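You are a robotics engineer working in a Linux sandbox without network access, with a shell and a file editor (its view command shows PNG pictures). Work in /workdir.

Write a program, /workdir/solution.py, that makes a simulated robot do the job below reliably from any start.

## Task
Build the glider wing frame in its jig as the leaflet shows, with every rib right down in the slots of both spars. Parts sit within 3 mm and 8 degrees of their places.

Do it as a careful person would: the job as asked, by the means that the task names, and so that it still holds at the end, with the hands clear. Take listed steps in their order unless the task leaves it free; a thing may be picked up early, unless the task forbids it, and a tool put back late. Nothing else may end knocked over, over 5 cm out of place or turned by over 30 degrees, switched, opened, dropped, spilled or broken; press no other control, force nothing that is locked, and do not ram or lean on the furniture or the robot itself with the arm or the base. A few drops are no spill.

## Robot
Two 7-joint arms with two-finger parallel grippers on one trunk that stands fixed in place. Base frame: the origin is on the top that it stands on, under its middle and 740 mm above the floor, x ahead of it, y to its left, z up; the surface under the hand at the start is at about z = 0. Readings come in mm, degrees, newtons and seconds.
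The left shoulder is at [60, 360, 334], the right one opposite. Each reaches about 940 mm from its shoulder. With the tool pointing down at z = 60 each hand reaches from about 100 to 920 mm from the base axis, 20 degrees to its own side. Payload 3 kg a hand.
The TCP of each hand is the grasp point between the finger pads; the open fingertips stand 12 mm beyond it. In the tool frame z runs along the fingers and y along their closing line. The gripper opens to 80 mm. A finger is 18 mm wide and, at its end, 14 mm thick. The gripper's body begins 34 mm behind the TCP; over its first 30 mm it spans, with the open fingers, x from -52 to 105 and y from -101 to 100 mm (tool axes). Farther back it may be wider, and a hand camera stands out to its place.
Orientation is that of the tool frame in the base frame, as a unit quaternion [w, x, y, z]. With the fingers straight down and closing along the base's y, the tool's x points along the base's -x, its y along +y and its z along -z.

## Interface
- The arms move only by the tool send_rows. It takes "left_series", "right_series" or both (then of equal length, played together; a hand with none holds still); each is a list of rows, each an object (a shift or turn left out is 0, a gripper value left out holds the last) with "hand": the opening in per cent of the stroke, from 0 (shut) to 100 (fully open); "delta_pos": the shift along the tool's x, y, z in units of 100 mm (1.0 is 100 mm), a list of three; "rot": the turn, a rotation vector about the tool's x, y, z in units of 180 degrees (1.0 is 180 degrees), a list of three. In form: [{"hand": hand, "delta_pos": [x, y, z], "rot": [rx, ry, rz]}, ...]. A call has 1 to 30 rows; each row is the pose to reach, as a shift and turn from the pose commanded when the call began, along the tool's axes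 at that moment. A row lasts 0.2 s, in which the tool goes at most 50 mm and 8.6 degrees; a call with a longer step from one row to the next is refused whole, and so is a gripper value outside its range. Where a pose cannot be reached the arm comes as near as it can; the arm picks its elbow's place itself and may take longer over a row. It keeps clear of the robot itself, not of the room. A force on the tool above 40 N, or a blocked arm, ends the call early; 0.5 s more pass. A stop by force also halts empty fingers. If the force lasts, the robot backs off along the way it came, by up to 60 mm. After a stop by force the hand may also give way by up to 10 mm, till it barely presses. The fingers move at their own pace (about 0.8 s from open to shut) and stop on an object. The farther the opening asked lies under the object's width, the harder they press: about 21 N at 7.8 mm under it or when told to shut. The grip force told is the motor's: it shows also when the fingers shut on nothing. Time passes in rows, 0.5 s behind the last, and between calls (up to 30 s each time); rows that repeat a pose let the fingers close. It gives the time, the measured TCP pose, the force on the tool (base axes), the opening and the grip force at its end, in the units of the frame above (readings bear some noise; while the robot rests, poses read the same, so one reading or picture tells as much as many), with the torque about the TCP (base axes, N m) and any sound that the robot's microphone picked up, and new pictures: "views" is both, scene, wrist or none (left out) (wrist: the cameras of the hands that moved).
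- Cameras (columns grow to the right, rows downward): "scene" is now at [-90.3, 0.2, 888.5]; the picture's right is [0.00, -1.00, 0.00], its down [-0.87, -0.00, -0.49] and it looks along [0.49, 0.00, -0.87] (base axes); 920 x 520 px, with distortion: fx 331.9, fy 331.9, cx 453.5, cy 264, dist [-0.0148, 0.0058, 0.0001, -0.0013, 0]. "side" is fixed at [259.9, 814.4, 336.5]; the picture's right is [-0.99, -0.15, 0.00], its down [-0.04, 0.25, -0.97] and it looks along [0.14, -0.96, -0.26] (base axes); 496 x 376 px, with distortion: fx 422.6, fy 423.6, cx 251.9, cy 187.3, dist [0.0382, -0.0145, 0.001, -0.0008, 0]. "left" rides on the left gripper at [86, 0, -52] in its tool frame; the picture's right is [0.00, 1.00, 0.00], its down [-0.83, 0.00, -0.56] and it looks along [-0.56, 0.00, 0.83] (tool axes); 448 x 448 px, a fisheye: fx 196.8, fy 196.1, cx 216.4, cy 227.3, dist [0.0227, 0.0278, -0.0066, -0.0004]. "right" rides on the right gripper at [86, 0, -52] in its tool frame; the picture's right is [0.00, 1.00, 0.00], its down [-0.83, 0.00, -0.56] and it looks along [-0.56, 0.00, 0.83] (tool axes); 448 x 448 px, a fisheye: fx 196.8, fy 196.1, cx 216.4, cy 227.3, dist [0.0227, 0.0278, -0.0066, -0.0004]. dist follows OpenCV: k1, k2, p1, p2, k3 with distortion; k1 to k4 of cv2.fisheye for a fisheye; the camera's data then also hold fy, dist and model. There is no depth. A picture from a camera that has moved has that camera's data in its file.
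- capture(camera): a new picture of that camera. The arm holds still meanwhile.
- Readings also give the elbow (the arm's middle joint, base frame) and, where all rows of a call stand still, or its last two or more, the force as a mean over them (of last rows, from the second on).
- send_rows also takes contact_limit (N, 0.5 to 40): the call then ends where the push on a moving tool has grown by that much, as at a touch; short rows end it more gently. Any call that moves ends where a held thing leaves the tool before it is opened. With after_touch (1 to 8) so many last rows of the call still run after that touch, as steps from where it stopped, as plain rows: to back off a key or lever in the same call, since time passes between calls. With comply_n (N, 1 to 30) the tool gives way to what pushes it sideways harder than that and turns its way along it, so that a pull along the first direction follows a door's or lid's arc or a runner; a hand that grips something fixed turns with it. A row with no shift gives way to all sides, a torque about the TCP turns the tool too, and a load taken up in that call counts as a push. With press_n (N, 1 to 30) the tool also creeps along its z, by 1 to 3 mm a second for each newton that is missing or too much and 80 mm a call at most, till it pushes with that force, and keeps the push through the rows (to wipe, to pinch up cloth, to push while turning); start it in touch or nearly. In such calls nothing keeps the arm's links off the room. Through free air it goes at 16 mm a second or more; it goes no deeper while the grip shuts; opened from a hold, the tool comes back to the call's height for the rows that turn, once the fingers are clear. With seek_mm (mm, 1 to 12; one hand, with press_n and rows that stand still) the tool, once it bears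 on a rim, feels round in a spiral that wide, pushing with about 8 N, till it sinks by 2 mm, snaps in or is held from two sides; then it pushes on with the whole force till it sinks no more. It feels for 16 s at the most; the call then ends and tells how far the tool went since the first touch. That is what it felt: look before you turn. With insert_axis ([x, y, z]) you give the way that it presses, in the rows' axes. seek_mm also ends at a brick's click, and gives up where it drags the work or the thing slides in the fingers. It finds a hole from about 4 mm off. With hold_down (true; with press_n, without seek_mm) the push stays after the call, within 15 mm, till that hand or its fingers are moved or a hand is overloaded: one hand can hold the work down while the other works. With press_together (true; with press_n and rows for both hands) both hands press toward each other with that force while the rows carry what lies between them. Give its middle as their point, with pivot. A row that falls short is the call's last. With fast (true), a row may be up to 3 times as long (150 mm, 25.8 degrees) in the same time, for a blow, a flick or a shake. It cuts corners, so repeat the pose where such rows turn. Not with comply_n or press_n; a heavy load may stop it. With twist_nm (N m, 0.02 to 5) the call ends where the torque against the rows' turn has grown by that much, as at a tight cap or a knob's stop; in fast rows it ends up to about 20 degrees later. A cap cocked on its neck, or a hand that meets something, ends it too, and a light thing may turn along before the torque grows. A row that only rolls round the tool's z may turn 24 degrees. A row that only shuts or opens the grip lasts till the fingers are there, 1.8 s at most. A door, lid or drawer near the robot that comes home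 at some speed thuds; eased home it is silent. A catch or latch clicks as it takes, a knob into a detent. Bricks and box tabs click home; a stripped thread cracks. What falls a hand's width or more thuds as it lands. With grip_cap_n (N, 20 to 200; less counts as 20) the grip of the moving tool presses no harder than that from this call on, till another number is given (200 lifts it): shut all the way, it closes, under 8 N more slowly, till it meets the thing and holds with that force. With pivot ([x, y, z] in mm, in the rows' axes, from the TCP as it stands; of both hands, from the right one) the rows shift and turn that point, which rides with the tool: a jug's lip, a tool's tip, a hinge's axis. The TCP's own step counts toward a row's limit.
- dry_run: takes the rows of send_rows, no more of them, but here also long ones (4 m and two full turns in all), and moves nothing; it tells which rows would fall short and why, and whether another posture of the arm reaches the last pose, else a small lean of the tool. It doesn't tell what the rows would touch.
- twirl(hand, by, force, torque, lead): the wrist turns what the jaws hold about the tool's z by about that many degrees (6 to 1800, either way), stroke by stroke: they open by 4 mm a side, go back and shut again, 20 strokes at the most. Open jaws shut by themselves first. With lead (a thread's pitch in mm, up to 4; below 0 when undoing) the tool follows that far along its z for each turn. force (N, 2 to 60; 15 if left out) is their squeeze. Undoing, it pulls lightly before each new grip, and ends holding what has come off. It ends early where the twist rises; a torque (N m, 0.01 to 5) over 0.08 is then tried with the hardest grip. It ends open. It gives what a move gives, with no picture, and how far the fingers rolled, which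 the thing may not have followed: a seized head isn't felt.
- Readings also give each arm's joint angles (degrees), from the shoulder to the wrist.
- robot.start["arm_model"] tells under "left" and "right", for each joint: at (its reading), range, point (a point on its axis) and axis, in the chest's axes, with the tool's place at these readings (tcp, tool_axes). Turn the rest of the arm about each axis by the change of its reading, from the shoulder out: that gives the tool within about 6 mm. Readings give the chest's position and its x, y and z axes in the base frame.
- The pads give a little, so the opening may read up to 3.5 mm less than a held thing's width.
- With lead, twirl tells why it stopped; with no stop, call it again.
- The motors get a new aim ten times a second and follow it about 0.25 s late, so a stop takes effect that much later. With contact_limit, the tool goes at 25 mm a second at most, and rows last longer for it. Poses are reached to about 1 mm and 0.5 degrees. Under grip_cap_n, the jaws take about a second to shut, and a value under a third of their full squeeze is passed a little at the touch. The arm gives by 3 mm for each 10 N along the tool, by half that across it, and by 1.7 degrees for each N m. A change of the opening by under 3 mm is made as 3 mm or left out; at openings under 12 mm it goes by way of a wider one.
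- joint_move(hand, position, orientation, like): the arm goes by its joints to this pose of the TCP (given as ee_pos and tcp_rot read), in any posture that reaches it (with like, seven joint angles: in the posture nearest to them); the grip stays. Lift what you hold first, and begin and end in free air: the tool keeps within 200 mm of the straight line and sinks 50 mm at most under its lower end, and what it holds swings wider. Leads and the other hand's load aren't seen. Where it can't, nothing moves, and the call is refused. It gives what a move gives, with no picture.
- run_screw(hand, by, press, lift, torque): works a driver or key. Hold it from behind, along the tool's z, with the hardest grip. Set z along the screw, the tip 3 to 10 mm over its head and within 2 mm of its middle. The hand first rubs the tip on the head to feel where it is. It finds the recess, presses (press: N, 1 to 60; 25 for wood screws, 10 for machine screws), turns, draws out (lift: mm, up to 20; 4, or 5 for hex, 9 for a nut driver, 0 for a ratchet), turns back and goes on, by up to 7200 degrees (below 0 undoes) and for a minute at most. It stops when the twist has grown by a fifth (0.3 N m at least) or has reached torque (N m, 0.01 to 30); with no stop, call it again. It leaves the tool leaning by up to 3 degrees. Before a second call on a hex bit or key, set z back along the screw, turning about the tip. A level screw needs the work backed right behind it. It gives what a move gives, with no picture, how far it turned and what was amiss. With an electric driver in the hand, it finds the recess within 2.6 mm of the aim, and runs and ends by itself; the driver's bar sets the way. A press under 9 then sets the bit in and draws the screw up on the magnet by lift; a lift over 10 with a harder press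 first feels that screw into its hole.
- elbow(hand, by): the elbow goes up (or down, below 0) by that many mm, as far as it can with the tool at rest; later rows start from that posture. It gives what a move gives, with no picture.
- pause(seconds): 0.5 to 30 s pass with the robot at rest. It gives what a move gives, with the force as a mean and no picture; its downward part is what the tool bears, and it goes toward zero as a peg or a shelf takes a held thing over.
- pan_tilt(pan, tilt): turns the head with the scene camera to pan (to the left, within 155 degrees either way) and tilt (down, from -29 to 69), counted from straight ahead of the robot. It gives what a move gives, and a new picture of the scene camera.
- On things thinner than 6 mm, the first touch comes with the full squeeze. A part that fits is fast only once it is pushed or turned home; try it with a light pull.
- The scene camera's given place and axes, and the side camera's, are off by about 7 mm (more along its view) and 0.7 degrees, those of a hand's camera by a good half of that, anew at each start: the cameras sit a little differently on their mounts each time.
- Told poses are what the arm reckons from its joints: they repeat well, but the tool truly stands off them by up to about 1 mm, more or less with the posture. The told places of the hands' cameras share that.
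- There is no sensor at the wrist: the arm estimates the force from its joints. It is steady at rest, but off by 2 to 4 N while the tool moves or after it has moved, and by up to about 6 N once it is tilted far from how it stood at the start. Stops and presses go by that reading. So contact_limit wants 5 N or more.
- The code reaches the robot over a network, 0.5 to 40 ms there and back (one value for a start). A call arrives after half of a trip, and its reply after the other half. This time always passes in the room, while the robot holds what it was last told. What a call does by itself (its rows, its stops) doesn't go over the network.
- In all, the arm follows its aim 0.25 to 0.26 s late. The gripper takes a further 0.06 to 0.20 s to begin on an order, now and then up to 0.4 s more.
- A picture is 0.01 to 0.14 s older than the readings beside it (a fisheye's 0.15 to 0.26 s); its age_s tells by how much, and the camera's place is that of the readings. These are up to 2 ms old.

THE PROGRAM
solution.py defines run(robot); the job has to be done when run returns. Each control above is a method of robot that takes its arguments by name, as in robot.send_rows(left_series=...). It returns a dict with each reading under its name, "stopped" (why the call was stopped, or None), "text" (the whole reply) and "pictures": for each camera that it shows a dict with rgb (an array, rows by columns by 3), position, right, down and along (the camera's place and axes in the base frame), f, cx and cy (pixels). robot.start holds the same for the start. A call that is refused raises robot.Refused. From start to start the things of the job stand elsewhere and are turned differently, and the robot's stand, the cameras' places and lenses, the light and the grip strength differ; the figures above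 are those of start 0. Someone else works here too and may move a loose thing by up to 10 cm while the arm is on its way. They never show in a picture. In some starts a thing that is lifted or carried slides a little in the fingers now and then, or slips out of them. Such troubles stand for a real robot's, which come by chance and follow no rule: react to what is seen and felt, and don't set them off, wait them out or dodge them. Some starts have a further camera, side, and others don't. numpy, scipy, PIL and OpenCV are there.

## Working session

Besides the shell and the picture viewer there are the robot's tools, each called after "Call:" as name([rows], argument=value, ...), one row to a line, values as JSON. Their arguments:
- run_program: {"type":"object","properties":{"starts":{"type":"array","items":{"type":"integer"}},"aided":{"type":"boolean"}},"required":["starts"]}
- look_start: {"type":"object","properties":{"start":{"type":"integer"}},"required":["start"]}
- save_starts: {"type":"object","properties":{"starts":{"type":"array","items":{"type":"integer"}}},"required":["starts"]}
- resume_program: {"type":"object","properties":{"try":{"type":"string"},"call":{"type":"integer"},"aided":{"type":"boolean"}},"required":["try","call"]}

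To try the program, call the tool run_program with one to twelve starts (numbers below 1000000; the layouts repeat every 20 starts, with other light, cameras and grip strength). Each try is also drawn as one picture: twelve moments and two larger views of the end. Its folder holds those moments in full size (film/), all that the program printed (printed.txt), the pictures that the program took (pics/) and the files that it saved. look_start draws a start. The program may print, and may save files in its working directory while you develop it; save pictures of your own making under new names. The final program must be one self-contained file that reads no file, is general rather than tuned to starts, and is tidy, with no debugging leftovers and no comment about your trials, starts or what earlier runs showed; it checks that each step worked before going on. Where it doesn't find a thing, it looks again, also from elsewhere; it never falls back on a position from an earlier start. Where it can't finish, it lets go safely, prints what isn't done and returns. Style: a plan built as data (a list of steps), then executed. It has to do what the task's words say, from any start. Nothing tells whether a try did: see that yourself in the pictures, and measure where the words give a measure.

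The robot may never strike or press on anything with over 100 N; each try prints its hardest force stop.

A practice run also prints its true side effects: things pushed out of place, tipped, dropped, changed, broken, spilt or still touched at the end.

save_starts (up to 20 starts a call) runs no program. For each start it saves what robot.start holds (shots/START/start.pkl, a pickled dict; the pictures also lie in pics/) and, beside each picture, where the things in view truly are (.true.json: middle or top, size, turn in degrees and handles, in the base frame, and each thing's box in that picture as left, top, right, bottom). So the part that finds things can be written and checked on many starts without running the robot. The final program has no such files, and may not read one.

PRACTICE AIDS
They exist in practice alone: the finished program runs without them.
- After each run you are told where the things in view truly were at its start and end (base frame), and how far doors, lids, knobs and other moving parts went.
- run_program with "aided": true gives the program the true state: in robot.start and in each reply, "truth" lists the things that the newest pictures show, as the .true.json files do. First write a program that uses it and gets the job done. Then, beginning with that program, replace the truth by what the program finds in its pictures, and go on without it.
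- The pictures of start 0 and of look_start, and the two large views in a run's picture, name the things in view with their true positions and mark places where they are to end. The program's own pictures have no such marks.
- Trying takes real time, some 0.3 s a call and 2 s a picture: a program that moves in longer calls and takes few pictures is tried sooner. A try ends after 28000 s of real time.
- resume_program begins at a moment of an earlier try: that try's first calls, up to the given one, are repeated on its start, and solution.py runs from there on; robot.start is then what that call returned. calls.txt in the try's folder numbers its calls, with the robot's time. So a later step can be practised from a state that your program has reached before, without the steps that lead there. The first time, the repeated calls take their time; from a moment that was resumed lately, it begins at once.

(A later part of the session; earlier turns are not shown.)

```bash
cd /workdir && md5sum solution.py runs/09[6-9]_start*/solution.py | cut -d' ' -f1 | sort | uniq -c; grep -nE "open\(|pickle|truth|LOG|imwrite|\.save|time\.sleep|TODO" solution.py; grep -n "print(" solution.py; grep -v "is built" runs/09[6-9]_start*/printed.txt | cut -c6-150
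```

```text
     21 81893842fc71a0972d13db56abcef5cf
1726:            print(f'{name}: {trouble}')
1736:                print('Not done:', '; '.join(name for name, _, _ in undone))
1738:    print('The wing frame is built.')
096_start81/printed.txt:right white rib into both spars: the white rib stands 8.8 mm high at the main spar and 5.8 mm at the rear one
096_start81/printed.txt:right white rib into both spars: the white rib stands 9.1 mm high at the main spar and 6.3 mm at the rear one
096_start81/printed.txt:right white rib into both spars: the white rib stands 9.2 mm high at the main spar and 6.4 mm at the rear one
096_start82/printed.txt:left white rib into both spars: the white rib stands 3.7 mm high at the main spar and 2.4 mm at the rear one
096_start82/printed.txt:left white rib into both spars: the white rib stands 3.3 mm high at the main spar and 2.2 mm at the rear one
096_start82/printed.txt:left white rib into both spars: the white rib stands 2.7 mm high at the main spar and 2.4 mm at the rear one
096_start82/printed.txt:left white rib into both spars: the white rib stands 3.0 mm high at the main spar and 2.3 mm at the rear one
096_start84/printed.txt:rear spar into the jig: the rear spar has slipped out of the fingers
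096_start84/printed.txt:servo saddle astride the rear spar: the servo saddle does not go into its seat
097_start86/printed.txt:right white rib into both spars: the white rib has slipped out of the fingers
097_start88/printed.txt:left white rib into both spars: the white rib stands 3.3 mm high at the main spar and 2.1 mm at the rear one
097_start88/printed.txt:left white rib into both spars: the white rib stands 2.9 mm high at the main spar and 2.0 mm at the rear one
097_start88/printed.txt:left white rib into both spars: the white rib stands 2.5 mm high at the main spar and 2.2 mm at the rear one
097_start89/printed.txt:right white rib into both spars: the white rib has slipped out of the fingers
098_start93/printed.txt:right white rib into both spars: the white rib stands 2.6 mm high at the main spar and 1.7 mm at the rear one
098_start93/printed.txt:right white rib into both spars: the white rib stands 2.6 mm high at the main spar and -0.2 mm at the rear one
098_start94/printed.txt:servo saddle astride the rear spar: the servo saddle has slipped out of the fingers
099_start97/printed.txt:right blue rib into both spars: the blue rib has slipped out of the fingers
```

View /workdir/runs/099_start97/film.png

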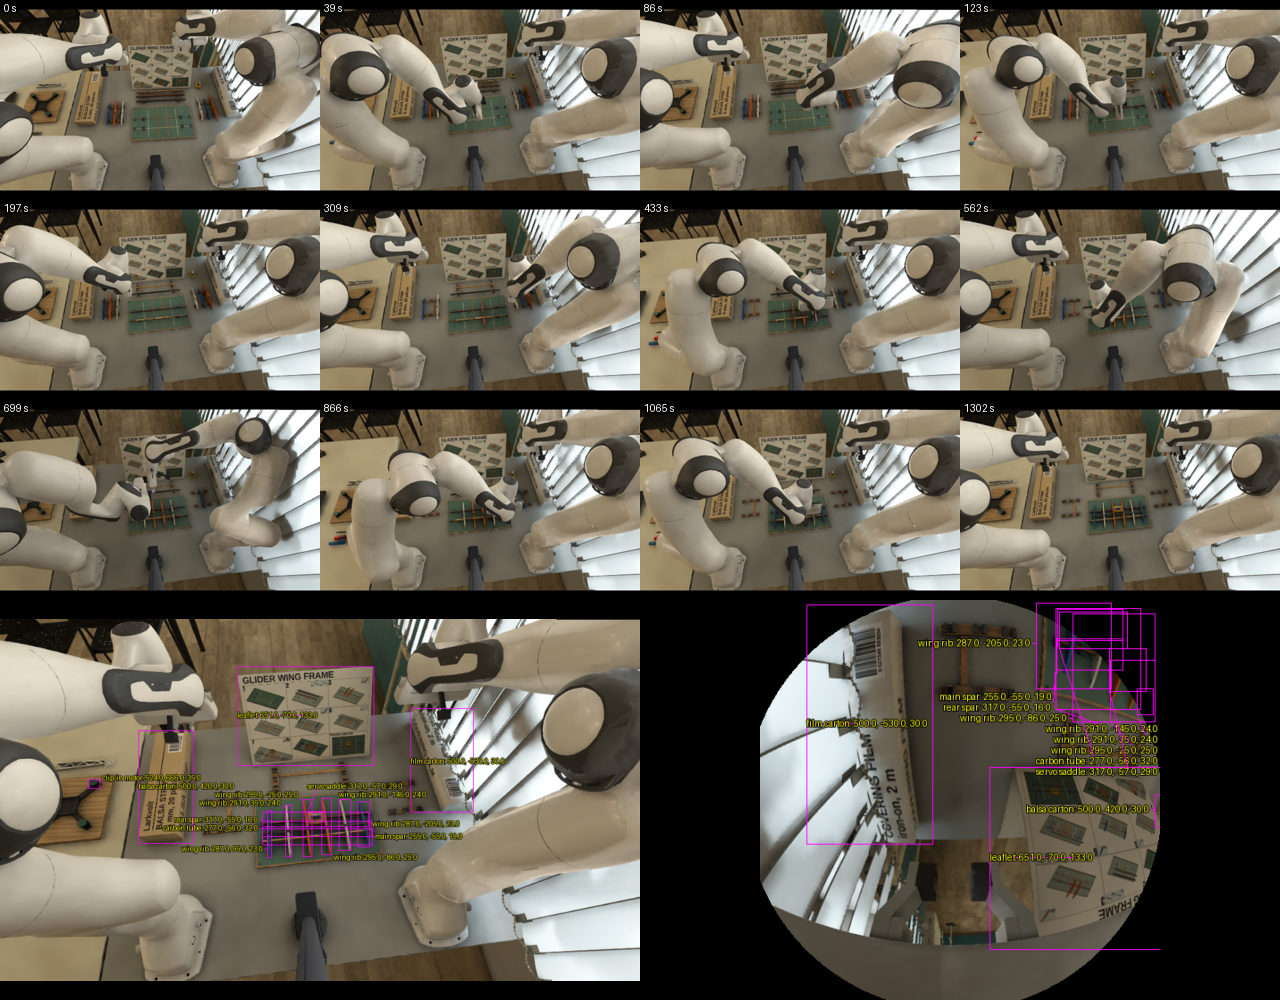

